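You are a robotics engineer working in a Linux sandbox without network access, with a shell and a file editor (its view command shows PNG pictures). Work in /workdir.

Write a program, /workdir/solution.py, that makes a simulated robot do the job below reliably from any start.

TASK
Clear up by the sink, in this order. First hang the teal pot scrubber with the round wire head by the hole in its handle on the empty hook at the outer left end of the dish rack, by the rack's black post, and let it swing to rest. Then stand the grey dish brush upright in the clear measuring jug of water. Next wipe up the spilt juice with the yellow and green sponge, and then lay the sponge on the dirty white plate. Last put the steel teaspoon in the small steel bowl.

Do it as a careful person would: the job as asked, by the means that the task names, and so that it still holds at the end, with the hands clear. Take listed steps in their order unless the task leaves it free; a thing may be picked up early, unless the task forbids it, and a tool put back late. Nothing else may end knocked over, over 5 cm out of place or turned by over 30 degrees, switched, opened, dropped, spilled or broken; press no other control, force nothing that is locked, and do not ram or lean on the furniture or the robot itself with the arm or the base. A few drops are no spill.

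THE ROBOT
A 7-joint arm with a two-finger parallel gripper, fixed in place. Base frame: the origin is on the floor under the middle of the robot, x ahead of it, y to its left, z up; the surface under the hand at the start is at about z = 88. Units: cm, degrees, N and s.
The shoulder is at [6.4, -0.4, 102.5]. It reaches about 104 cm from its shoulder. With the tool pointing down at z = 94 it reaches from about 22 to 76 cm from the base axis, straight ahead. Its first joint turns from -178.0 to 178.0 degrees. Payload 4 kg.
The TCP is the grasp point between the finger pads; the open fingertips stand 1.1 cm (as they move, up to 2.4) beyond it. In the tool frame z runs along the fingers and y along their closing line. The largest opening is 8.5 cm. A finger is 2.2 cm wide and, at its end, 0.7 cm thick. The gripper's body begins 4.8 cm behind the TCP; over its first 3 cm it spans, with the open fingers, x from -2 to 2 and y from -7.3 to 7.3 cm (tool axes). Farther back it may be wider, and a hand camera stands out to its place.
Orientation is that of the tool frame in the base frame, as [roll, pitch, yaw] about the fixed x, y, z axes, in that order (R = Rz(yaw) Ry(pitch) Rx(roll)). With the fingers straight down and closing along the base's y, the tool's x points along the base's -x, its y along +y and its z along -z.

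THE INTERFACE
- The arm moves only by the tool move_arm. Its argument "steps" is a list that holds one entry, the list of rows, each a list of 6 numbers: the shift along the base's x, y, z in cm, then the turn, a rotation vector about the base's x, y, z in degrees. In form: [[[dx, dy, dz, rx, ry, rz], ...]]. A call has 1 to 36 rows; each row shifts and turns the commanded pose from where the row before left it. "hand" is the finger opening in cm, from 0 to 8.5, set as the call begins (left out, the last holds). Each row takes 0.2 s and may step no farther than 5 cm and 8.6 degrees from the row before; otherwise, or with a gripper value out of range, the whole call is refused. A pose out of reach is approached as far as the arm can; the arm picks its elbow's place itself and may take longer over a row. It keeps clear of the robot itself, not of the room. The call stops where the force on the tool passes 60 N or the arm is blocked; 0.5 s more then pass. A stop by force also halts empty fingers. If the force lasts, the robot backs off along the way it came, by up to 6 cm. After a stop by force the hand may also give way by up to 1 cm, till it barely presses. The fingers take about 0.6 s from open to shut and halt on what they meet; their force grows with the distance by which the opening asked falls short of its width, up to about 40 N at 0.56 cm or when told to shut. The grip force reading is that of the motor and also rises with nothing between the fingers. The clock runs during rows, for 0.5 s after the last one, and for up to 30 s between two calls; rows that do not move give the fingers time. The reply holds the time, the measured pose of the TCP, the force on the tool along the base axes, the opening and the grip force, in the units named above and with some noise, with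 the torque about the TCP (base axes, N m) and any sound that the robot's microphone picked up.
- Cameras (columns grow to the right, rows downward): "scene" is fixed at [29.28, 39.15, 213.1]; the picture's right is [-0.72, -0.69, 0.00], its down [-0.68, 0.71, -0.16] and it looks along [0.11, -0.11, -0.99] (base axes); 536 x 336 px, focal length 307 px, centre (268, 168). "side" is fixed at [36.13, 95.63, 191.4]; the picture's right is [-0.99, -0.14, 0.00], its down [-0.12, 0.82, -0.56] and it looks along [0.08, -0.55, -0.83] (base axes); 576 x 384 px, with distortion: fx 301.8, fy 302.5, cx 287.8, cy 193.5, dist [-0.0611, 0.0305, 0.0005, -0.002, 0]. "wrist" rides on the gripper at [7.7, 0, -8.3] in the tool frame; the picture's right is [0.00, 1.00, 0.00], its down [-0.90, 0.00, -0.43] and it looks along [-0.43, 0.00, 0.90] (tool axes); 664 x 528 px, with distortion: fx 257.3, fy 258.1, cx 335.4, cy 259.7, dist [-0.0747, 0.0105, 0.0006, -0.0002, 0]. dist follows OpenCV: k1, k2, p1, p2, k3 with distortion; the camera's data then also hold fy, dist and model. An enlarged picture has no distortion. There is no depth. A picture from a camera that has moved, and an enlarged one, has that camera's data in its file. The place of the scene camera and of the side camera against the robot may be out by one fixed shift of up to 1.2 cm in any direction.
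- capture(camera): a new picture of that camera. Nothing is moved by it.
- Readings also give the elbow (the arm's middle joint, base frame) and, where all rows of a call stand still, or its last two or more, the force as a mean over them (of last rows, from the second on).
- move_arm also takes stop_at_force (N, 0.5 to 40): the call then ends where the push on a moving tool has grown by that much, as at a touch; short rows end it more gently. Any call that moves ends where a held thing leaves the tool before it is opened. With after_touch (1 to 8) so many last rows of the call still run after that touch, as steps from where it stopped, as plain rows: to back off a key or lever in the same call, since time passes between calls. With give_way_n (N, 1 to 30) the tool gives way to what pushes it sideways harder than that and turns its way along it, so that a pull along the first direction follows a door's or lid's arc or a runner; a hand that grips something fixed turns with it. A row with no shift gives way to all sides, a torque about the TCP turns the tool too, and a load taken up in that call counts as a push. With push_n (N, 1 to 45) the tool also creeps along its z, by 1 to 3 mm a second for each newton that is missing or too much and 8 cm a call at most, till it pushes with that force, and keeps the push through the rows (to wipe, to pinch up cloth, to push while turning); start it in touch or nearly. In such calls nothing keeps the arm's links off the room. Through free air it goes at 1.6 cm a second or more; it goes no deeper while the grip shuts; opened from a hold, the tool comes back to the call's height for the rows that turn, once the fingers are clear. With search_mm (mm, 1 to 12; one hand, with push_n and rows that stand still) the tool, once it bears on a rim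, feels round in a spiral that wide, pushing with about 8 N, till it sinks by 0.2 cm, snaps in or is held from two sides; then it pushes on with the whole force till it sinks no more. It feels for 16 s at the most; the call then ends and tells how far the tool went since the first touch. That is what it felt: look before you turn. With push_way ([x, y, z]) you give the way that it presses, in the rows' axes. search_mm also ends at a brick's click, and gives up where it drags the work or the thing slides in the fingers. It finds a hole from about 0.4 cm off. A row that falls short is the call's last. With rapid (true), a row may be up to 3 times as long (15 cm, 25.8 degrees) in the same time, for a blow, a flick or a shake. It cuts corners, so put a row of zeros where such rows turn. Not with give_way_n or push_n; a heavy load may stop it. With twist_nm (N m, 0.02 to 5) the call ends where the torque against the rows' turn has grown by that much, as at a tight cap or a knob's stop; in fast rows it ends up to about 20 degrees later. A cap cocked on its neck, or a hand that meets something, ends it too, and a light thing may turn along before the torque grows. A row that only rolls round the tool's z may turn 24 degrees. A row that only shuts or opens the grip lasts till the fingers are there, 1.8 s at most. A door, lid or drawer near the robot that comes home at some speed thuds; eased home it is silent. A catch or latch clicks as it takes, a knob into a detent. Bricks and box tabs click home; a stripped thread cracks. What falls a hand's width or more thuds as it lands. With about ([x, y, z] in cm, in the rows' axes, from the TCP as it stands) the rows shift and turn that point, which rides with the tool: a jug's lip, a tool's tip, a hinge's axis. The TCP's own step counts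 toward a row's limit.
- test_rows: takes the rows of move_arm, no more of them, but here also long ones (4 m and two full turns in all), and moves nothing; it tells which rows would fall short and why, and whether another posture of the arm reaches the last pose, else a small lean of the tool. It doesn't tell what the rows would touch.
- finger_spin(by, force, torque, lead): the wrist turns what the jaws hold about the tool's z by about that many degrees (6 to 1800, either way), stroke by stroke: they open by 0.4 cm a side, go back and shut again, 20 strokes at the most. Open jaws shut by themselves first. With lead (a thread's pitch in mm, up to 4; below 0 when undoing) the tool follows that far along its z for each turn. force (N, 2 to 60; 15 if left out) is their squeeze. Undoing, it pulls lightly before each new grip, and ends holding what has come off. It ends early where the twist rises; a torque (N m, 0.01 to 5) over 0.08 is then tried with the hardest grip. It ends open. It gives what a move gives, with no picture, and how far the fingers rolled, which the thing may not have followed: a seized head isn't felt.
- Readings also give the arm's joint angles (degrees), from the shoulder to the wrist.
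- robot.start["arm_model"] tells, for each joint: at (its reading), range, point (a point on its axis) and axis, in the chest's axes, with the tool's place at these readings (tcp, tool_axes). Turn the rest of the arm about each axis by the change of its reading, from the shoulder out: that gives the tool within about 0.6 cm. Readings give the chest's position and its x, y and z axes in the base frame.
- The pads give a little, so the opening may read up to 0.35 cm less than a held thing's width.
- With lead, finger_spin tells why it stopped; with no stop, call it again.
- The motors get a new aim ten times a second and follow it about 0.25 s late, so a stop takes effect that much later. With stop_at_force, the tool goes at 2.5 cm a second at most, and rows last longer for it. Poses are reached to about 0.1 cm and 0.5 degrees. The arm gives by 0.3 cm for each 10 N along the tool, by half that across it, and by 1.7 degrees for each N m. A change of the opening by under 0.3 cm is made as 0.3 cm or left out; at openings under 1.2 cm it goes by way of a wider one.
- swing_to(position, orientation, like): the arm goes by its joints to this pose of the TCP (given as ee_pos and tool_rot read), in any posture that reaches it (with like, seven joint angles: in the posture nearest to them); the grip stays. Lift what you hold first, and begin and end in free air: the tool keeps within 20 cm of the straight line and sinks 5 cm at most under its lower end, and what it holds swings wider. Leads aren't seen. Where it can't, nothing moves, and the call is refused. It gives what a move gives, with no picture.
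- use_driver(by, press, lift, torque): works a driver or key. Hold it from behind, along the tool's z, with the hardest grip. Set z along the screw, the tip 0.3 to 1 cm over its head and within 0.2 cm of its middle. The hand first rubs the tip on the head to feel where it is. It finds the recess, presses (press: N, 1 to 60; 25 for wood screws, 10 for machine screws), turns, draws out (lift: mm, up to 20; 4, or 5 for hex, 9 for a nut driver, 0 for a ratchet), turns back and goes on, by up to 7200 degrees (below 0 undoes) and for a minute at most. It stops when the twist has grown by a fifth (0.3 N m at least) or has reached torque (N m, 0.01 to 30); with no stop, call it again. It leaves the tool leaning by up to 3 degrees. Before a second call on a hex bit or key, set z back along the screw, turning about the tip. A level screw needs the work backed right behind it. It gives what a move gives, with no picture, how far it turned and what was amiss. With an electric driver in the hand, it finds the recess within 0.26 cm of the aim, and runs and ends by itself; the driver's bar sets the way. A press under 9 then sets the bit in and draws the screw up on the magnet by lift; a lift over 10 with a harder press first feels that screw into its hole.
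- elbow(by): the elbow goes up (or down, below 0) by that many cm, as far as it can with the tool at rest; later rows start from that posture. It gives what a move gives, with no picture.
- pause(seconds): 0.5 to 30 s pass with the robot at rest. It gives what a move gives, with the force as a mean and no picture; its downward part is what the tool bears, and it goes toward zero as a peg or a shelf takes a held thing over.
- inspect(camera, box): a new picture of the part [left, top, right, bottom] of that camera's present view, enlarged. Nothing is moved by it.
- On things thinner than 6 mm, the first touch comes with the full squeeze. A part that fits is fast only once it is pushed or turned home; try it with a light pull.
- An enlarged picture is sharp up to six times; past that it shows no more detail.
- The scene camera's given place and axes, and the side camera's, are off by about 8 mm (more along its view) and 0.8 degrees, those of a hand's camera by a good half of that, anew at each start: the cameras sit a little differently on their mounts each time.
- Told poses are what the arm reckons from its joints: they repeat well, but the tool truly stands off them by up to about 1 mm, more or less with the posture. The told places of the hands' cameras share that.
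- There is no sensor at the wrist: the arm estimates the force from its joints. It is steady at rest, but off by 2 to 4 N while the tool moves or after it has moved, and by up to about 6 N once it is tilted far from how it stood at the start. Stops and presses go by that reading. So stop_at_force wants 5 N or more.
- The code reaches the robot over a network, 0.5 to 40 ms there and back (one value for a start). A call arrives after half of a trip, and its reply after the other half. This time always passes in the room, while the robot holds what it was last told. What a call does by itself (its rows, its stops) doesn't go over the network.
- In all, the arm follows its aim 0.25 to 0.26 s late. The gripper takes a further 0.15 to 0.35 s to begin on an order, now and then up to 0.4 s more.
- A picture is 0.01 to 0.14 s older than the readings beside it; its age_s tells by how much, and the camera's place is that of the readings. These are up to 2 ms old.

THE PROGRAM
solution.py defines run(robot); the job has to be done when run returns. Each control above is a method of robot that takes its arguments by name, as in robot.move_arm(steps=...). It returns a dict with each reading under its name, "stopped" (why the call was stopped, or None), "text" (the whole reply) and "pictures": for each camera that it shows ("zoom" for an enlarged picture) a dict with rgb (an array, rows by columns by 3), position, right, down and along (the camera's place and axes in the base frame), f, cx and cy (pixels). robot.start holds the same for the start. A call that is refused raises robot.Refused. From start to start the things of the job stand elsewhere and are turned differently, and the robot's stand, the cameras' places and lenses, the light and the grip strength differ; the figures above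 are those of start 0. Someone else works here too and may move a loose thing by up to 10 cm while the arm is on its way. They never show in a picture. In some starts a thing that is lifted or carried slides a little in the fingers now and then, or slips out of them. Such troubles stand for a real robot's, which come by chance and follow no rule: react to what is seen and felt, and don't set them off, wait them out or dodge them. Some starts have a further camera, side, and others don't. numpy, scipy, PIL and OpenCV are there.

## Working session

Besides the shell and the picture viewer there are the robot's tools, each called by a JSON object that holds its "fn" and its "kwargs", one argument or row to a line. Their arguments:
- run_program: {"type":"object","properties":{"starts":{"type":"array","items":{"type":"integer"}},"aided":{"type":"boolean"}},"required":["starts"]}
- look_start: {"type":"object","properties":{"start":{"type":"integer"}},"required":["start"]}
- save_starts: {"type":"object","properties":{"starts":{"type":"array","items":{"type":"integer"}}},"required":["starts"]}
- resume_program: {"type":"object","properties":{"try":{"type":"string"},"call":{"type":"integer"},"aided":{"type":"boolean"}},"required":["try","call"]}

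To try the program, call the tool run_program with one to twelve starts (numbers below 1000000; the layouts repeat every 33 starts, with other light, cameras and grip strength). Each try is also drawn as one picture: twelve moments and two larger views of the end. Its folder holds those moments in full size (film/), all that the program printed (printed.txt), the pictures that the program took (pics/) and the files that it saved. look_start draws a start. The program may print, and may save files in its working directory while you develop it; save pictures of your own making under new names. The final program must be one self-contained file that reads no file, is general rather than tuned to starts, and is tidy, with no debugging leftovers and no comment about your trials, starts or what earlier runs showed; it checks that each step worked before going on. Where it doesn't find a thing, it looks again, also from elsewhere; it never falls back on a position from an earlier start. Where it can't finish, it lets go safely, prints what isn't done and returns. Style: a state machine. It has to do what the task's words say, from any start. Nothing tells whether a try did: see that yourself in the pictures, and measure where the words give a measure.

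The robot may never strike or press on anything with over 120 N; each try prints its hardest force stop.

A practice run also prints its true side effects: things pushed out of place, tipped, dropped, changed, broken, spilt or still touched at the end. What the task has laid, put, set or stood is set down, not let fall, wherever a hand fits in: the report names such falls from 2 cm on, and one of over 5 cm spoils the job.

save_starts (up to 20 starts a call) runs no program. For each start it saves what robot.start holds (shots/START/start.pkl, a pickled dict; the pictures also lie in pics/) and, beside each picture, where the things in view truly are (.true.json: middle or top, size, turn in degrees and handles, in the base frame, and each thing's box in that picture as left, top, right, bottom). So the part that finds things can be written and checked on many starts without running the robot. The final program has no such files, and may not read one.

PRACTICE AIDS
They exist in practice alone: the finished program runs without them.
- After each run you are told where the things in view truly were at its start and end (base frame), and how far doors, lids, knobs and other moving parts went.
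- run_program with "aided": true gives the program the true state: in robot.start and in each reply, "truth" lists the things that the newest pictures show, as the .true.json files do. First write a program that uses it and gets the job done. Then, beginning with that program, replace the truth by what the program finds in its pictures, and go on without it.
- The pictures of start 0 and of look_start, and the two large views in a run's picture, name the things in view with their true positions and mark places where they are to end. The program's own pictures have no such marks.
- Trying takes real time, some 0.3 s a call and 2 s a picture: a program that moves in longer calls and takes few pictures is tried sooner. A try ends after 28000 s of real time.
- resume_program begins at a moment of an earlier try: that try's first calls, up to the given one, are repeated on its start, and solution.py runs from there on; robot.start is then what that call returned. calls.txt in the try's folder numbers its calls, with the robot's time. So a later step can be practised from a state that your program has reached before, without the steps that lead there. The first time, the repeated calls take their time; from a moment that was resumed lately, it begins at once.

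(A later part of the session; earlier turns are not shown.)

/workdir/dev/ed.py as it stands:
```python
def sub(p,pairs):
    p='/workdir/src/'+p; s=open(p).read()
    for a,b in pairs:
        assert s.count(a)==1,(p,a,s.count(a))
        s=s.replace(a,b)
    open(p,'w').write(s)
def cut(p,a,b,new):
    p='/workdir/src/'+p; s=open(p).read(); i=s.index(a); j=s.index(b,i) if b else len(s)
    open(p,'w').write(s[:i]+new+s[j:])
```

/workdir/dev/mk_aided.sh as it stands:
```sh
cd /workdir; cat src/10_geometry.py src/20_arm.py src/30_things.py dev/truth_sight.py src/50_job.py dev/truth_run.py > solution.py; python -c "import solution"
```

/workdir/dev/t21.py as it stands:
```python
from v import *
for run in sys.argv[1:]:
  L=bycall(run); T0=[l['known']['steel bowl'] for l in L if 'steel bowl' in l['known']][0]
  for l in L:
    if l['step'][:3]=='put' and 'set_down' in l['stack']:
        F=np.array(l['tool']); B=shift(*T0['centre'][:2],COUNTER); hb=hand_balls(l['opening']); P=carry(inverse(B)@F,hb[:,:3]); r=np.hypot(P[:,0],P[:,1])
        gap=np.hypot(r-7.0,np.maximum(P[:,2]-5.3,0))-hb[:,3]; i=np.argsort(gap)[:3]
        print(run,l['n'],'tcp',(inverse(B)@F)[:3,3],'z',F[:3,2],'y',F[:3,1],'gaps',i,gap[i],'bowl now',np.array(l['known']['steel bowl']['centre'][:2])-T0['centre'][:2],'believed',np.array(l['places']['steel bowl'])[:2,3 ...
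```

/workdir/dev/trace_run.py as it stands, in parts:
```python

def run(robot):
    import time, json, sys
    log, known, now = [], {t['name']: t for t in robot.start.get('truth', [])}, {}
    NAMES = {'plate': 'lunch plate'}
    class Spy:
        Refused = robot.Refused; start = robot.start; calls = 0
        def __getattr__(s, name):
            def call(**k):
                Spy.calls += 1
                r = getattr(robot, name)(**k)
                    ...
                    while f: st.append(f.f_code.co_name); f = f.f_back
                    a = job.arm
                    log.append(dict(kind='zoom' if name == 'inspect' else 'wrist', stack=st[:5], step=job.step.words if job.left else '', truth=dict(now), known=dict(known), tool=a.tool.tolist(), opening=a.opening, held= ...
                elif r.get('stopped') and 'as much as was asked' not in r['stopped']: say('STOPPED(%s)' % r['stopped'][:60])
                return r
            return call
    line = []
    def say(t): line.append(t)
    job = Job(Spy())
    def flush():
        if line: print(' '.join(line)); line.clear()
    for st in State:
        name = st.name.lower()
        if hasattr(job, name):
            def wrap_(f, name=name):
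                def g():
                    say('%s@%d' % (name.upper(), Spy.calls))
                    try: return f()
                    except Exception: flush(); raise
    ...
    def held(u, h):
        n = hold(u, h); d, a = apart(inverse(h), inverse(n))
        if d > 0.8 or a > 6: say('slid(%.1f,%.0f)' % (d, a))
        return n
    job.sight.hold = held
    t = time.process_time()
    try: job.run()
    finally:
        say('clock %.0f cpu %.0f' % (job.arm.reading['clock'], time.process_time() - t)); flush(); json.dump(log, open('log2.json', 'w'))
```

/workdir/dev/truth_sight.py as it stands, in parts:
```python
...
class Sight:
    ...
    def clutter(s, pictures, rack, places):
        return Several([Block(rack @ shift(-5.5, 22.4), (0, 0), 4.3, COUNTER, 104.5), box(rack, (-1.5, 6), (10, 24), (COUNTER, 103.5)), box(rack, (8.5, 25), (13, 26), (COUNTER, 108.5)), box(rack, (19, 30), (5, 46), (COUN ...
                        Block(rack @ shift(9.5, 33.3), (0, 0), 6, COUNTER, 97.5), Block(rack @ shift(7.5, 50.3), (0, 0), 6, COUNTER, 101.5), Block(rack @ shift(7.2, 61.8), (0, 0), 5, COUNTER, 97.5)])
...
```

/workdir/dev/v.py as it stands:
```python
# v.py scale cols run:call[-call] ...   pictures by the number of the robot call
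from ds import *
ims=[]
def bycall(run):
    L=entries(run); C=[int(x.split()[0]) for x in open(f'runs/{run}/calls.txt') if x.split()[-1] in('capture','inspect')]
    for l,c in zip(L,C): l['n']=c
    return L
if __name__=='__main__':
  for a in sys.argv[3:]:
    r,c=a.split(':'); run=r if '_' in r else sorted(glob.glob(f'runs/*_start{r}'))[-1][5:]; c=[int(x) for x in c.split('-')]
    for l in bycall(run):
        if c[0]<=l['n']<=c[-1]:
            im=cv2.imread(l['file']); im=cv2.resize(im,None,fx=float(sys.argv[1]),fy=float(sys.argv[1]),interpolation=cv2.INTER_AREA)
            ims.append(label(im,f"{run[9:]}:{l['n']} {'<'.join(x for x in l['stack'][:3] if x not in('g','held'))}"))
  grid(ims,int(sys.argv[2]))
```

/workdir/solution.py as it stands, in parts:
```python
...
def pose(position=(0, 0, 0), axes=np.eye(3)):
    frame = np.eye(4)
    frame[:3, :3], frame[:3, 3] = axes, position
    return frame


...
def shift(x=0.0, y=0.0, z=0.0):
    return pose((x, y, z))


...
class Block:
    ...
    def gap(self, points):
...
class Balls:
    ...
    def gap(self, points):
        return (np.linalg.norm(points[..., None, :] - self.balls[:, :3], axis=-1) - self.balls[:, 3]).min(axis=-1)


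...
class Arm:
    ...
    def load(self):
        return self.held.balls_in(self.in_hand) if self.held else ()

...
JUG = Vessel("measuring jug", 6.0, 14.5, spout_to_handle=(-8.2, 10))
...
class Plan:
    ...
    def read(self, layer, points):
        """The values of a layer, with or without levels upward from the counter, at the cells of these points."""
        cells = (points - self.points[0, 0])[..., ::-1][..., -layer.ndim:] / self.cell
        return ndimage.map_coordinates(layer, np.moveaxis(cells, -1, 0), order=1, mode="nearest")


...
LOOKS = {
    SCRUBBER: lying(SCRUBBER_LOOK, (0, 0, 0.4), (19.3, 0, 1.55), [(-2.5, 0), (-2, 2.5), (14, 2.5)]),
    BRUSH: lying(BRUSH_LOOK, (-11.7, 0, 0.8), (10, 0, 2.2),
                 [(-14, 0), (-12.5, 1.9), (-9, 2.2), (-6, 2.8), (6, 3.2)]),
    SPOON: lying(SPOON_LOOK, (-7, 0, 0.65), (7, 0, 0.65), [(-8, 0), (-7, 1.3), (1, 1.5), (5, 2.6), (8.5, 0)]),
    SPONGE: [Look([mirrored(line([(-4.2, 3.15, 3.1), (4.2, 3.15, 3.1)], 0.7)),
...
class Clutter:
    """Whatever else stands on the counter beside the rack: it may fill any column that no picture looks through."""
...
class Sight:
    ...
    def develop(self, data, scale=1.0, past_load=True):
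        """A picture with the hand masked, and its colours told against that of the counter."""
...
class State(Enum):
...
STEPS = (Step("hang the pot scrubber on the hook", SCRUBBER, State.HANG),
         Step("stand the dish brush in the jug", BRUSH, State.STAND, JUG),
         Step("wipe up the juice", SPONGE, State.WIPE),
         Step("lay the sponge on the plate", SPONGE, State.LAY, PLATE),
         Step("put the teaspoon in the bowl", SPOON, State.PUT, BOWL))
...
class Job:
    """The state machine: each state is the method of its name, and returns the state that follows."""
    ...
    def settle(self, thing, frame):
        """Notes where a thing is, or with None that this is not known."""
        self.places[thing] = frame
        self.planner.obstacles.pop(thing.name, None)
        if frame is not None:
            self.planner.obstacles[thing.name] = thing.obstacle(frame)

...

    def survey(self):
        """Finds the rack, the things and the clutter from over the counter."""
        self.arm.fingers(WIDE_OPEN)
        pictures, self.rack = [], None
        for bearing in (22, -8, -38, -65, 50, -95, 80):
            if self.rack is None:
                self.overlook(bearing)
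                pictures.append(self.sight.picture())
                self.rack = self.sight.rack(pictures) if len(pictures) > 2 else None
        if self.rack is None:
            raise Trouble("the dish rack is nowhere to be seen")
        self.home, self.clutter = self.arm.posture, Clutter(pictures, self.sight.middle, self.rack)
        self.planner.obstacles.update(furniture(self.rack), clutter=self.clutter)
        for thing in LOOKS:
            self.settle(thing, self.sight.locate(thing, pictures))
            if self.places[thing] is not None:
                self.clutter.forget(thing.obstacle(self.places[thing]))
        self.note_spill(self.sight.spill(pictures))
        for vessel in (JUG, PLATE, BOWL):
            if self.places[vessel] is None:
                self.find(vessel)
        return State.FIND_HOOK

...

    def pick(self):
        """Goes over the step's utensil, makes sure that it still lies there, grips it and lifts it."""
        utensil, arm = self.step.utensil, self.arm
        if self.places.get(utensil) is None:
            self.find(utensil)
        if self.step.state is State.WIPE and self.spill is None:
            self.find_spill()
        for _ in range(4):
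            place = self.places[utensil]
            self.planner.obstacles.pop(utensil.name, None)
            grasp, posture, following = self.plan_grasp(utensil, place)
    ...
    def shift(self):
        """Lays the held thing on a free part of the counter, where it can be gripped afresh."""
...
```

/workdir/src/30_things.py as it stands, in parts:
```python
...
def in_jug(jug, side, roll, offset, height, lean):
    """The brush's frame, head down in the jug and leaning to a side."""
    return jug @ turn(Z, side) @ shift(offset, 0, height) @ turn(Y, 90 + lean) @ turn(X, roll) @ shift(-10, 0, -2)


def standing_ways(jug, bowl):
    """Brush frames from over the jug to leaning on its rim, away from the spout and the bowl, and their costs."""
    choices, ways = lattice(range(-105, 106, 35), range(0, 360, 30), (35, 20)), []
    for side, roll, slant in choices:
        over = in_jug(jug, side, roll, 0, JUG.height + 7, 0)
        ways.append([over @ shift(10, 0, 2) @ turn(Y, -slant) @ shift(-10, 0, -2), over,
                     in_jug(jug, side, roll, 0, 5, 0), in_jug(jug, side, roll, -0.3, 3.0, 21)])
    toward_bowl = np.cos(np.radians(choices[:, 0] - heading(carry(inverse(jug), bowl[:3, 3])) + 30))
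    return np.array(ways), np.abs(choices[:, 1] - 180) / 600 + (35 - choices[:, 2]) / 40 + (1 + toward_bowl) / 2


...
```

View /workdir/runs/025_start12/film.png

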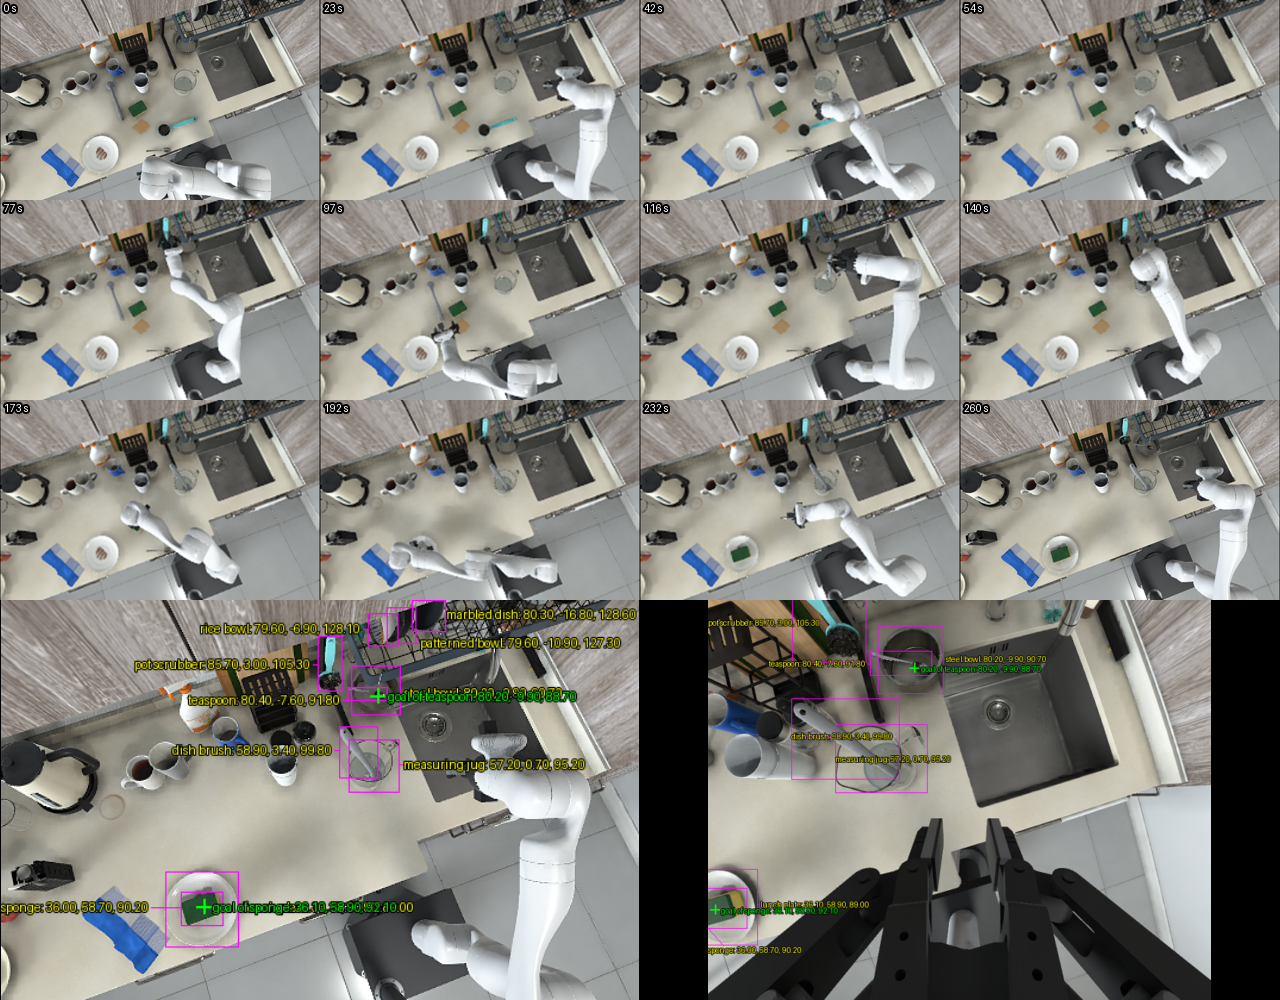

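```bash
cd /workdir/dev; python t21.py 025_start5 025_start12 025_start10 025_start13 025_start14; python - <<'EOF'
from v import *
for run in sorted(glob.glob('runs/02[35]_*')):
    L=bycall(run[5:]); T=L[-1]['known']; b=T['dish brush']; print(run[5:],{k:v for k,v in b.items() if k not in('name','box','corners')})
EOF
```

```text
025_start5 142 tcp [-0.53  1.99  5.86] z [ 0.67  0.46 -0.58] y [ 0.74 -0.52  0.43] gaps [ 9 12  7] [0.95 1.68 1.75] bowl now [0. 0.] believed [ 0.25 -0.03]
025_start12 146 tcp [-1.14  2.05  6.08] z [ 0.66  0.47 -0.58] y [ 0.75 -0.51  0.42] gaps [ 7  9 12] [1.17 1.5  1.82] bowl now [0. 0.] believed [-0.36 -0.05]
025_start10 133 tcp [ 0.22 -2.54  6.19] z [ 0.48 -0.68 -0.56] y [-0.87 -0.45 -0.2 ] gaps [8 0 1] [1.83 1.97 2.3 ] bowl now [-0.1  0. ] believed [ 0.17 -0.12]
025_start13 143 tcp [-1.45 -3.91  7.08] z [ 0.7  -0.18 -0.69] y [-0.67 -0.49 -0.55] gaps [6 4 0] [0.79 1.23 1.26] bowl now [-0.1  0. ] believed [0.08 0.53]
025_start14 138 tcp [-2.77 -2.05  6.32] z [ 0.11 -0.73 -0.67] y [-0.89  0.23 -0.4 ] gaps [6 0 4] [1.32 1.41 1.83] bowl now [0. 0.] believed [-0.11 -0.26]
023_start0 {'centre': [55.4, 3.4, 99.1], 'size': [25.0, 5.0, 3.9], 'yaw': -16.0, 'tilt': 120, 'foot_top_z': [87.1, 111.1], 'handles': [[52.7, 4.4, 105.0]]}
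023_start1 {'centre': [52.5, -1.4, 99.3], 'size': [25.0, 5.0, 3.9], 'yaw': -15.0, 'tilt': 107, 'foot_top_z': [86.8, 111.8], 'handles': [[50.0, -0.2, 105.2]]}
023_start3 {'centre': [57.0, -3.8, 99.1], 'size': [25.0, 5.0, 3.9], 'yaw': -3.0, 'tilt': 122, 'foot_top_z': [87.3, 110.9], 'handles': [[54.1, -3.5, 104.9]]}
025_start10 {'centre': [51.7, 3.0, 99.8], 'size': [25.0, 5.0, 3.9], 'yaw': -102.0, 'tilt': 66, 'foot_top_z': [87.5, 112.1], 'handles': [[52.8, 6.7, 105.1]]}
025_start12 {'centre': [58.9, 3.4, 99.8], 'size': [25.0, 5.0, 3.9], 'yaw': -145.0, 'tilt': 59, 'foot_top_z': [87.9, 111.6], 'handles': [[62.1, 5.6, 105.0]]}
025_start13 {'centre': [59.6, -5.8, 99.1], 'size': [25.0, 5.0, 3.9], 'yaw': -8.0, 'tilt': 122, 'foot_top_z': [87.4, 110.7], 'handles': [[56.7, -5.4, 104.9]]}
025_start14 {'centre': [51.5, -7.3, 99.8], 'size': [25.0, 5.0, 3.9], 'yaw': -123.0, 'tilt': 59, 'foot_top_z': [88.0, 111.5], 'handles': [[53.6, -4.0, 105.0]]}
025_start3 {'centre': [60.1, -1.5, 99.7], 'size': [25.0, 5.0, 3.9], 'yaw': -89.0, 'tilt': 59, 'foot_top_z': [88.0, 111.5], 'handles': [[59.9, 2.5, 104.9]]}
025_start5 {'centre': [57.8, 3.8, 99.8], 'size': [25.0, 5.0, 3.9], 'yaw': -88.0, 'tilt': 59, 'foot_top_z': [87.9, 111.6], 'handles': [[57.7, 7.8, 105.0]]}
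```

```bash
cd /workdir; python - <<'EOF'
s=open('dev/trace_run.py').read()
s=s.replace('''    job = Job(Spy())
''','''    import pickle, io, os
    spy = Spy(); THINGS = {t.name: t for t in LOOKS}
    class P(pickle.Pickler):
        def persistent_id(s, o):
            if o is spy: return 'robot'
            if isinstance(o, (Utensil, Vessel)): return o.name
            if isinstance(o, Step): return 'step%d' % STEPS.index(o)
            if isinstance(o, Picture) and o is not job.sight.lens or getattr(o, '__name__', '') in ('g', 'held') or o is job.arm.reading or job.clutter and o is job.clutter.distance and o is not None: return 'none'
    class U(pickle.Unpickler):
        def persistent_load(s, i): return spy if i == 'robot' else None if i == 'none' else STEPS[int(i[4:])] if i[:4] == 'step' else THINGS[i]
    first = State.SURVEY
    if RESUME:
        job, name, known0 = U(__import__('gzip').open('/workdir/runs/%s/state_%d.pkl' % RESUME)).load(); first = State[name.upper()]; job.arm.reading = robot.start; Spy.calls = RESUME[1]; known.update(known0)
        for o in (job, job.sight):
            for k in [k for k in vars(o) if hasattr(type(o), k)]: delattr(o, k)
        job.survey = lambda: first
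    else: job = Job(spy)
    def keep(name):
        if name in ('pick', 'hang', 'stand', 'wipe', 'lay', 'put', 'shift', 'recover', 'check') and not RESUME:
            with __import__('gzip').open('state_%d.pkl' % Spy.calls, 'wb', 1) as f: P(f).dump((job, name, known))
    if 'EXPERIMENT' in globals(): EXPERIMENT(job, known, say)
''')
s=s.replace("say('%s@%d' % (name.upper(), Spy.calls))","say('%s@%d' % (name.upper(), Spy.calls)); keep(name)")
s=s.replace("\ndef run(robot):","\nRESUME = globals().get('RESUME')\ndef run(robot):",1)
s=s.replace("        say('clock","        b = known.get('dish brush')\n        if b: say('tilt %s' % b.get('tilt'))\n        say('clock")
open('dev/trace_run.py','w').write(s)
EOF
cat > dev/mk_dev.sh <<'EOF'
# mk_dev.sh [run call [experiment.py]]
cd /workdir; (cat src/*.py; [ -n "$1" ] && echo "RESUME = ('$1', $2)"; [ -n "$3" ] && cat dev/$3; cat dev/trace_run.py) > solution.py; python -c "import solution"
EOF
cd dev; python - <<'EOF'
from ed import *
sub('30_things.py',[("in_jug(jug, side, roll, -0.3, 3.0, 21)","in_jug(jug, side, roll, 1.4, 2.8, 16)")])
EOF
sh mk_dev.sh
```

```text
(no output)
```

{"fn": "run_program", "kwargs": {
  "starts": [5,13,21],
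  "aided": true
}}

```text
start 5: the program crashed; ended at 36 s after 19 calls; force stops 0; side effects: sponge was laid on the spill, not wiped over it; picture: runs/026_start5/film.png
truly, at the start (base frame, cm): pot scrubber middle [41.5, 17.9, 89.4], turned 0.0 degrees; can opener hook top [91.0, 8.0, 116.7], turned -90.0 degrees; dish brush middle [67.5, 47.2, 90.0], turned 1.0 degrees; sponge middle [60.0, 39.5, 89.6]; lunch plate middle [38.0, 55.2, 89.0], turned 84.0 degrees; teaspoon middle [36.0, 35.0, 88.7], turned -90.0 degrees; steel bowl middle [86.5, -5.0, 90.7], turned -90.0 degrees; measuring jug middle [57.4, 2.7, 95.2], turned 95.0 degrees
truly, at the end (base frame, cm): pot scrubber middle [41.5, 17.9, 89.4], turned 0.0 degrees; can opener hook top [91.0, 8.0, 116.7], turned -90.0 degrees; dish brush middle [67.5, 47.2, 90.0], turned 1.0 degrees; sponge middle [60.0, 39.5, 89.6]; lunch plate middle [38.0, 55.2, 89.0], turned 84.0 degrees; teaspoon middle [36.0, 35.0, 88.7], turned -90.0 degrees; steel bowl middle [86.5, -5.0, 90.7], turned -90.0 degrees; salt spoon middle [77.1, 20.7, 97.6], turned -115.0 degrees; salt jar lid middle [77.1, 20.7, 98.3], turned -90.0 degrees; potato masher middle [92.2, -0.6, 111.8], turned -90.0 degrees; salt jar middle [77.1, 20.7, 93.2], turned -90.0 degrees; sugar jar lid middle [76.7, 27.7, 98.1], turned -90.0 degrees; rice bowl middle [84.6, -1.9, 128.1], turned -66.0 degrees; measuring jug middle [57.4, 2.7, 95.2], turned 95.0 degrees; plastic beaker middle [69.5, 29.6, 97.7], turned -90.0 degrees; patterned bowl middle [84.6, -5.9, 127.3], turned 94.0 degrees
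SURVEY@0 FIND_HOOK@10 PICK@19 tilt 0 clock 36 cpu 10
Traceback (most recent call last):
  File "solution.py", line 1721, in run
    try: job.run()
         ~~~~~~~^^
  File "solution.py", line 1225, in run
    state = getattr(self, state.name.lower())()
  File "solution.py", line 1689, in g
    say('%s@%d' % (name.upper(), Spy.calls)); keep(name)
                                              ~~~~^^^^^^
  File "solution.py", line 1680, in keep
    with __import__('gzip').open('state_%d.pkl' % Spy.calls, 'wb', 1) as f: P(f).dump((job, name, known))
                                                                            ~~~~~~~~~^^^^^^^^^^^^^^^^^^^^
_pickle.PicklingError: Can't pickle <class '<run_path>.Job'>: import of module '<run_path>' failed

start 13: the program crashed; ended at 36 s after 20 calls; force stops 0; side effects: sponge was laid on the spill, not wiped over it; picture: runs/026_start13/film.png
truly, at the start (base frame, cm): pot scrubber middle [36.5, 7.9, 89.4], turned 0.0 degrees; can opener hook top [86.0, -2.0, 116.7], turned -90.0 degrees; dish brush middle [62.5, 37.2, 90.0], turned 1.0 degrees; sponge middle [59.3, 44.7, 89.6]; lunch plate middle [40.9, 53.2, 89.0], turned -12.0 degrees; teaspoon middle [29.3, 29.6, 88.7], turned 161.0 degrees; steel bowl middle [81.6, -15.0, 90.7], turned -90.0 degrees; plastic beaker middle [64.5, 19.6, 97.7], turned -90.0 degrees; plastic beaker middle [64.5, 19.6, 94.3], turned -90.0 degrees
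truly, at the end (base frame, cm): pot scrubber middle [36.5, 7.9, 89.4], turned 0.0 degrees; can opener hook top [86.0, -2.0, 116.7], turned -90.0 degrees; dish brush middle [62.5, 37.2, 90.0], turned 1.0 degrees; sponge middle [59.3, 44.7, 89.6]; lunch plate middle [40.9, 53.2, 89.0], turned -12.0 degrees; teaspoon middle [29.3, 29.6, 88.7], turned 161.0 degrees; steel bowl middle [81.6, -15.0, 90.7], turned -90.0 degrees; salt spoon middle [72.1, 10.7, 97.6], turned -115.0 degrees; salt jar lid middle [72.1, 10.7, 98.3], turned -90.0 degrees; measuring jug middle [61.7, -7.4, 95.2], turned -128.0 degrees; potato masher middle [87.2, -10.6, 111.8], turned -90.0 degrees; salt jar middle [72.1, 10.7, 93.2], turned -90.0 degrees; sugar jar lid middle [71.7, 17.7, 98.1], turned -90.0 degrees; rice bowl middle [79.6, -11.8, 128.1], turned -66.0 degrees; plastic beaker middle [64.5, 19.6, 97.7], turned -90.0 degrees; slotted wire stand middle [84.0, 16.5, 98.1], turned -90.0 degrees
SURVEY@0 FIND_HOOK@10 PICK@20 tilt 0 clock 36 cpu 10
Traceback (most recent call last):
  File "solution.py", line 1721, in run
    try: job.run()
         ~~~~~~~^^
  File "solution.py", line 1225, in run
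    state = getattr(self, state.name.lower())()
  File "solution.py", line 1689, in g
    say('%s@%d' % (name.upper(), Spy.calls)); keep(name)
                                              ~~~~^^^^^^
  File "solution.py", line 1680, in keep
    with __import__('gzip').open('state_%d.pkl' % Spy.calls, 'wb', 1) as f: P(f).dump((job, name, known))
                                                                            ~~~~~~~~~^^^^^^^^^^^^^^^^^^^^
_pickle.PicklingError: Can't pickle <class '<run_path>.Job'>: import of module '<run_path>' failed

start 21: the program crashed; ended at 36 s after 19 calls; force stops 0; side effects: sponge was laid on the spill, not wiped over it; picture: runs/026_start21/film.png
truly, at the start (base frame, cm): pot scrubber middle [36.5, 17.9, 89.4], turned 0.0 degrees; can opener hook top [86.0, 8.0, 116.7], turned -90.0 degrees; dish brush middle [57.4, 59.5, 90.0], turned -109.0 degrees; sponge middle [61.9, 40.4, 89.6]; lunch plate middle [34.5, 63.7, 89.0], turned -160.0 degrees; teaspoon middle [30.4, 38.2, 88.7], turned -82.0 degrees; steel bowl middle [81.5, -5.0, 90.7], turned -90.0 degrees; measuring jug middle [55.7, 13.7, 95.2], turned 39.0 degrees; rice bowl middle [79.6, -1.9, 128.1], turned -66.0 degrees; patterned bowl middle [79.6, -5.9, 127.3], turned 94.0 degrees; marbled dish middle [80.3, -11.8, 128.6], turned 96.0 degrees
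truly, at the end (base frame, cm): pot scrubber middle [36.5, 17.9, 89.4], turned 0.0 degrees; can opener hook top [86.0, 8.0, 116.7], turned -90.0 degrees; dish brush middle [57.4, 59.5, 90.0], turned -109.0 degrees; sponge middle [61.9, 40.4, 89.6]; lunch plate middle [34.5, 63.7, 89.0], turned -160.0 degrees; teaspoon middle [30.4, 38.2, 88.7], turned -82.0 degrees; steel bowl middle [81.5, -5.0, 90.7], turned -90.0 degrees; salt spoon middle [72.1, 20.7, 97.6], turned -115.0 degrees; salt jar lid middle [72.1, 20.7, 98.3], turned -90.0 degrees; potato masher middle [87.2, -0.6, 111.8], turned -90.0 degrees; salt jar middle [72.1, 20.7, 93.2], turned -90.0 degrees; measuring jug middle [55.7, 13.7, 95.2], turned 39.0 degrees; sugar jar lid middle [71.7, 27.7, 98.1], turned -90.0 degrees; rice bowl middle [79.6, -1.9, 128.1], turned -66.0 degrees; plastic beaker middle [64.5, 29.6, 97.7], turned -90.0 degrees; patterned bowl middle [79.6, -5.9, 127.3], turned 94.0 degrees
SURVEY@0 FIND_HOOK@10 PICK@19 tilt 0 clock 36 cpu 9
Traceback (most recent call last):
  File "solution.py", line 1721, in run
    try: job.run()
         ~~~~~~~^^
  File "solution.py", line 1225, in run
    state = getattr(self, state.name.lower())()
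  File "solution.py", line 1689, in g
    say('%s@%d' % (name.upper(), Spy.calls)); keep(name)
                                              ~~~~^^^^^^
  File "solution.py", line 1680, in keep
    with __import__('gzip').open('state_%d.pkl' % Spy.calls, 'wb', 1) as f: P(f).dump((job, name, known))
                                                                            ~~~~~~~~~^^^^^^^^^^^^^^^^^^^^
_pickle.PicklingError: Can't pickle <class '<run_path>.Job'>: import of module '<run_path>' failed
```

```bash
cd /workdir; python - <<'EOF'
s=open('dev/trace_run.py').read()
s=s.replace("            if o is spy: return 'robot'\n","            if o is spy: return 'robot'\n            if isinstance(o, type) and globals().get(o.__name__) is o: return 'type' + o.__name__\n")
s=s.replace("STEPS[int(i[4:])] if i[:4] == 'step' else","STEPS[int(i[4:])] if i[:4] == 'step' else globals()[i[4:]] if i[:4] == 'type' else")
open('dev/trace_run.py','w').write(s)
EOF
sh dev/mk_dev.sh; mkdir -p runs/tst; cd runs/tst; cat > /tmp/tst.py <<'EOF'
import runpy,pickle,sys
class R:
    class Refused(Exception): pass
    start=pickle.load(open('/workdir/shots/0/start.pkl','rb'))
src=open('/workdir/solution.py').read()
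src=src.replace("    def survey(self):","    def survey(self):\n        self.settle(JUG,pose()); p=self.sight.develop(self.arm.robot.start['pictures']['wrist']); self.clutter=Clutter([p],self.sight.middle,shift(70,7,88)); self.clutter.gap(np.zeros((2,3))); return State.PICK\n    def s2(self):").replace("    def pick(self):","    def pick(self):\n        print(self.clutter.gap(np.zeros((2,3)))); return State.DONE\n    def p2(self):")
open('/tmp/s1.py','w').write(src); runpy.run_path('/tmp/s1.py')['run'](R())
open('/tmp/s2.py','w').write("RESUME=('tst',0)\n"+src); runpy.run_path('/tmp/s2.py')['run'](R())
EOF
python /tmp/tst.py 2>&1 | grep -v 'not done'; ls -la; cd ..; rm -r tst
```

```text
[36.33162144 36.33162144]
SURVEY@0 PICK@0 clock 0 cpu 0
[36.33162144 36.33162144]
SURVEY@0 PICK@0 clock 0 cpu 0
total 3844
drwxr-xr-x  2 agent agent    4096 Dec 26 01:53 .
drwxr-xr-x 58 agent agent    4096 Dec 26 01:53 ..
-rw-r--r--  1 agent agent       2 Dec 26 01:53 log2.json
-rw-r--r--  1 agent agent 3921160 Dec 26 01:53 state_0.pkl
```

```bash
cd /workdir; python - <<'EOF'
s=open('dev/trace_run.py').read()
s=s.replace("    def keep(name):\n","    job.sight.lens.light = job.sight.lens.edges = None\n    def keep(name):\n")
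open('dev/trace_run.py','w').write(s)
EOF
sh dev/mk_dev.sh; df -h /workdir | tail -1; du -sh runs
```

```text
/dev/vda        252G  2.5G   79G   4% /
901M	runs
```

{"fn": "run_program", "kwargs": {
  "starts": [5,13,21],
  "aided": true
}}

```text
start 5: the program ran to its end; ended at 391 s after 359 calls; force stops 0; side effects: sponge was laid on the spill, not wiped over it; picture: runs/027_start5/film.png
truly, at the start (base frame, cm): pot scrubber middle [41.5, 17.9, 89.4], turned 0.0 degrees; can opener hook top [91.0, 8.0, 116.7], turned -90.0 degrees; dish brush middle [67.5, 47.2, 90.0], turned 1.0 degrees; sponge middle [60.0, 39.5, 89.6]; lunch plate middle [38.0, 55.2, 89.0], turned 84.0 degrees; teaspoon middle [36.0, 35.0, 88.7], turned -90.0 degrees; steel bowl middle [86.5, -5.0, 90.7], turned -90.0 degrees; measuring jug middle [57.4, 2.7, 95.2], turned 95.0 degrees
truly, at the end (base frame, cm): pot scrubber middle [90.7, 8.1, 105.3], turned 84.0 degrees; can opener hook top [91.0, 8.0, 116.7], turned -90.0 degrees; dish brush middle [57.2, 44.3, 90.0], turned 12.0 degrees; sponge middle [60.0, 39.9, 89.6]; lunch plate middle [38.0, 55.2, 89.0], turned 84.0 degrees; teaspoon middle [36.0, 35.0, 88.7], turned -90.0 degrees; steel bowl middle [86.5, -5.0, 90.7], turned -90.0 degrees; measuring jug middle [57.4, 2.7, 95.2], turned 95.0 degrees; patterned bowl middle [84.6, -5.9, 127.3], turned 94.0 degrees; rice bowl middle [84.6, -1.9, 128.1], turned -66.0 degrees; marbled dish middle [85.3, -11.8, 128.6], turned 96.0 degrees
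truly, parts that move: cutlery drawer slides from 0 (shut) to 420 (open) mm: 0 at the start, 0 to 0 on the way, 0 at the end; utensil drawer slides from 0 (shut) to 420 (open) mm: 0 at the start, 0 to 0 on the way, 0 at the end; spray bottle trigger turns from 0 (shut) to 20 (open) degrees: -0 at the start, -0 to -0 on the way, -0 at the end; tap spout turns from 0 (shut) to 35 (open) degrees: 0 at the start, 0 to 0 on the way, 0 at the end
SURVEY@0 teaspoon? FIND_HOOK@10 PICK@19 HANG@33 CHECK@46 PICK@52 STAND@65 STOPPED(the held thing left the tool; the commanded pose is now the )
stand: the dish brush slipped out of the fingers
RECOVER@66 brush? brush? brush? brush? brush? brush? CHECK@100 rest0.09 rest0.12 rest0.11
check: still to do: stand the dish brush in the jug
RECOVER@107 brush? brush? brush? brush? brush? brush? CHECK@142 rest0.12 rest0.09 rest0.11
check: still to do: stand the dish brush in the jug
RECOVER@149 brush? brush? brush? brush? brush? brush? CHECK@184 rest0.09 rest0.10 rest0.11
check: still to do: stand the dish brush in the jug
RECOVER@191 brush? brush? brush? brush? brush? brush? CHECK@225 rest0.10 rest0.06 rest0.11
check: still to do: stand the dish brush in the jug
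RECOVER@232 brush? brush? brush? brush? brush? brush? CHECK@267 rest0.10 rest0.10 rest0.11
check: still to do: stand the dish brush in the jug
RECOVER@274 brush? brush? brush? brush? brush? brush? CHECK@309 rest0.10 rest0.07 rest0.12
check: still to do: stand the dish brush in the jug
RECOVER@316 brush? brush? brush? brush? brush? brush? CHECK@350 rest0.10 rest0.07 rest0.12
check: still to do: stand the dish brush in the jug
not done: stand the dish brush in the jug
not done: wipe up the juice
not done: lay the sponge on the plate
not done: put the teaspoon in the bowl
GIVE_UP@357 PARK@358 tilt 3 clock 391 cpu 70

start 13: the program ran to its end; ended at 2252 s after 1464 calls; force stops 0; side effects: sponge was laid on the spill, not wiped over it; picture: runs/027_start13/film.png
truly, at the start (base frame, cm): pot scrubber middle [36.5, 7.9, 89.4], turned 0.0 degrees; can opener hook top [86.0, -2.0, 116.7], turned -90.0 degrees; dish brush middle [62.5, 37.2, 90.0], turned 1.0 degrees; sponge middle [59.3, 44.7, 89.6]; lunch plate middle [40.9, 53.2, 89.0], turned -12.0 degrees; teaspoon middle [29.3, 29.6, 88.7], turned 161.0 degrees; steel bowl middle [81.6, -15.0, 90.7], turned -90.0 degrees; plastic beaker middle [64.5, 19.6, 97.7], turned -90.0 degrees; plastic beaker middle [64.5, 19.6, 94.3], turned -90.0 degrees
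truly, at the end (base frame, cm): pot scrubber middle [85.8, -2.0, 105.3], turned 94.0 degrees; can opener hook top [86.0, -2.0, 116.7], turned -90.0 degrees; dish brush middle [56.4, 16.5, 90.0], turned -60.0 degrees; sponge middle [59.3, 44.7, 89.6]; lunch plate middle [40.9, 53.2, 89.0], turned -12.0 degrees; teaspoon middle [29.3, 29.6, 88.7], turned 161.0 degrees; steel bowl middle [81.6, -15.0, 90.7], turned -90.0 degrees; measuring jug middle [61.7, -7.4, 95.2], turned -128.0 degrees; patterned bowl middle [79.6, -15.9, 127.3], turned 94.0 degrees; rice bowl middle [79.6, -11.8, 128.1], turned -66.0 degrees; marbled dish middle [80.3, -21.8, 128.6], turned 96.0 degrees
truly, parts that move: cutlery drawer slides from 0 (shut) to 420 (open) mm: 0 at the start, 0 to 0 on the way, 0 at the end; utensil drawer slides from 0 (shut) to 420 (open) mm: 0 at the start, 0 to 0 on the way, 0 at the end; tea drawer slides from 0 (shut) to 420 (open) mm: 0 at the start, 0 to 0 on the way, 0 at the end; spray bottle trigger turns from 0 (shut) to 20 (open) degrees: -0 at the start, -0 to -0 on the way, -0 at the end
1 SHIFT@351 PICK@357 SHIFT@367 PICK@373 SHIFT@383 PICK@389 SHIFT@399 PICK@405 slid(1.1,6) SHIFT@415 PICK@421 SHIFT@431 PICK@437 slid(0.8,4) SHIFT@447 PICK@453 SHIFT@463 PICK@469 SHIFT@479 PICK@485 SHIFT@495 PICK@501 SHIFT@511 PICK@517 SHIFT@527 PICK@533 SHIFT@543 PICK@549 SHIFT@559 PICK@565 SHIFT@575 PICK@581 slid(1.2,8) SHIFT@591 PICK@597 SHIFT@607 PICK@613 slid(1.0,3) SHIFT@623 PICK@629 STOPPED(stopped in row 7: the held thing left the tool; the commande)
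pick: the dish brush slipped out of the fingers
RECOVER@638 PICK@643 SHIFT@653 PICK@659 slid(1.4,0) SHIFT@669 PICK@675 slid(1.2,5) SHIFT@685 PICK@691 SHIFT@701 PICK@707 SHIFT@717 PICK@723 SHIFT@733 PICK@739 slid(1.2,3) SHIFT@749 PICK@755 SHIFT@765 PICK@771 slid(1.1,2) SHIFT@781 PICK@787 SHIFT@797 PICK@803 slid(0.9,5) SHIFT@813 PICK@819 slid(1.1,4) SHIFT@829 PICK@835 SHIFT@845 PICK@851 slid(1.3,2) SHIFT@861 PICK@867 SHIFT@877 PICK@883 SHIFT@893 PICK@899 SHIFT@909 PICK@915 SHIFT@925 PICK@931 SHIFT@941 PICK@947 SHIFT@957 PICK@963 SHIFT@973 PICK@979 slid(0.7,7) SHIFT@989 PICK@995 g(1.0 0.46 0.9) slid(1.5,6) SHIFT@1005 PICK@1011 SHIFT@1021 PICK@1027 STOPPED(stopped in row 8: the held thing left the tool; the commande)
pick: the dish brush slipped out of the fingers
RECOVER@1036 PICK@1040 SHIFT@1050 PICK@1056 STOPPED(stopped in row 6: the held thing left the tool; the commande)
pick: the dish brush slipped out of the fingers
RECOVER@1065 PICK@1070 SHIFT@1080 PICK@1086 SHIFT@1096 PICK@1102 SHIFT@1112 PICK@1118 SHIFT@1128 PICK@1134 slid(1.2,3) SHIFT@1144 PICK@1150 SHIFT@1160 PICK@1166 SHIFT@1176 PICK@1182 SHIFT@1192 PICK@1198 SHIFT@1208 PICK@1214 SHIFT@1224 PICK@1230 SHIFT@1240 PICK@1246 STOPPED(stopped in row 5: the held thing left the tool; the commande)
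pick: the dish brush slipped out of the fingers
RECOVER@1255 PICK@1260 SHIFT@1270 PICK@1276 slid(1.1,8) SHIFT@1286 PICK@1292 SHIFT@1302 PICK@1308 SHIFT@1318 PICK@1324 SHIFT@1334 PICK@1340 STOPPED(stopped in row 6: the held thing left the tool; the commande)
pick: the dish brush slipped out of the fingers
RECOVER@1349 PICK@1354 SHIFT@1364 PICK@1370 SHIFT@1380 PICK@1386 SHIFT@1396 PICK@1402 SHIFT@1412 PICK@1418 SHIFT@1428 PICK@1434 SHIFT@1444 PICK@1450 STOPPED(stopped in row 6: the held thing left the tool; the commande)
pick: the dish brush slipped out of the fingers
not done: stand the dish brush in the jug
not done: wipe up the juice
not done: lay the sponge on the plate
not done: put the teaspoon in the bowl
GIVE_UP@1459 PARK@1459 tilt 4 clock 2252 cpu 245

start 21: the program ran to its end; ended at 324 s after 178 calls; force stops 0; side effects: none; picture: runs/027_start21/film.png
truly, at the start (base frame, cm): pot scrubber middle [36.5, 17.9, 89.4], turned 0.0 degrees; can opener hook top [86.0, 8.0, 116.7], turned -90.0 degrees; dish brush middle [57.4, 59.5, 90.0], turned -109.0 degrees; sponge middle [61.9, 40.4, 89.6]; lunch plate middle [34.5, 63.7, 89.0], turned -160.0 degrees; teaspoon middle [30.4, 38.2, 88.7], turned -82.0 degrees; steel bowl middle [81.5, -5.0, 90.7], turned -90.0 degrees; measuring jug middle [55.7, 13.7, 95.2], turned 39.0 degrees; rice bowl middle [79.6, -1.9, 128.1], turned -66.0 degrees; patterned bowl middle [79.6, -5.9, 127.3], turned 94.0 degrees; marbled dish middle [80.3, -11.8, 128.6], turned 96.0 degrees
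truly, at the end (base frame, cm): pot scrubber middle [85.7, 8.0, 105.3], turned 92.0 degrees; can opener hook top [86.0, 8.0, 116.7], turned -90.0 degrees; dish brush middle [54.5, 15.4, 99.8], turned -76.0 degrees; jug top [54.6, 12.8, 88.4], turned 39.0 degrees; sponge middle [35.7, 63.8, 90.2]; lunch plate middle [34.5, 63.7, 89.0], turned -160.0 degrees; teaspoon middle [82.8, -7.8, 91.9], turned 99.0 degrees; steel bowl middle [81.5, -5.0, 90.7], turned -90.0 degrees; patterned bowl middle [79.6, -5.9, 127.3], turned 94.0 degrees; rice bowl middle [79.6, -1.9, 128.1], turned -66.0 degrees; measuring jug middle [55.7, 13.7, 95.2], turned 39.0 degrees; marbled dish middle [80.3, -11.8, 128.6], turned 96.0 degrees; ribbed glass middle [84.4, -20.0, 130.3], turned -90.0 degrees
truly, parts that move: cutlery drawer slides from 0 (shut) to 420 (open) mm: 0 at the start, 0 to 0 on the way, 0 at the end; utensil drawer slides from 0 (shut) to 420 (open) mm: 0 at the start, 0 to 0 on the way, 0 at the end; spray bottle trigger turns from 0 (shut) to 20 (open) degrees: -0 at the start, -0 to -0 on the way, -0 at the end; tea drawer slides from 0 (shut) to 420 (open) mm: 0 at the start, 0 to 0 on the way, 0 at the end; kettle switch turns from 0 (shut) to 14 (open) degrees: 0 at the start, 0 to 0 on the way, 0 at the end; tap spout turns from 0 (shut) to 35 (open) degrees: 0 at the start, 0 to 0 on the way, 0 at the end; left plate cupboard door turns from 0 (shut) to 90 (open) degrees: 0 at the start, 0 to 0 on the way, 0 at the end; right plate cupboard door turns from 0 (shut) to 80 (open) degrees: 0 at the start, 0 to 0 on the way, 0 at the end
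SURVEY@0 FIND_HOOK@10 PICK@19 HANG@32 CHECK@47 PICK@53 slid(1.8,24) SHIFT@67 PICK@77 STAND@93 dish0.39 CHECK@108 rest0.37 PICK@116 g(0.1 0.04 0.9) WIPE@127 CHECK@133 LAY@136 g(0.4 0.17 0.4) CHECK@145 rest0.92 PICK@148 PUT@158 CHECK@171 rest0.35 PARK@173 tilt 62 clock 324 cpu 29
```

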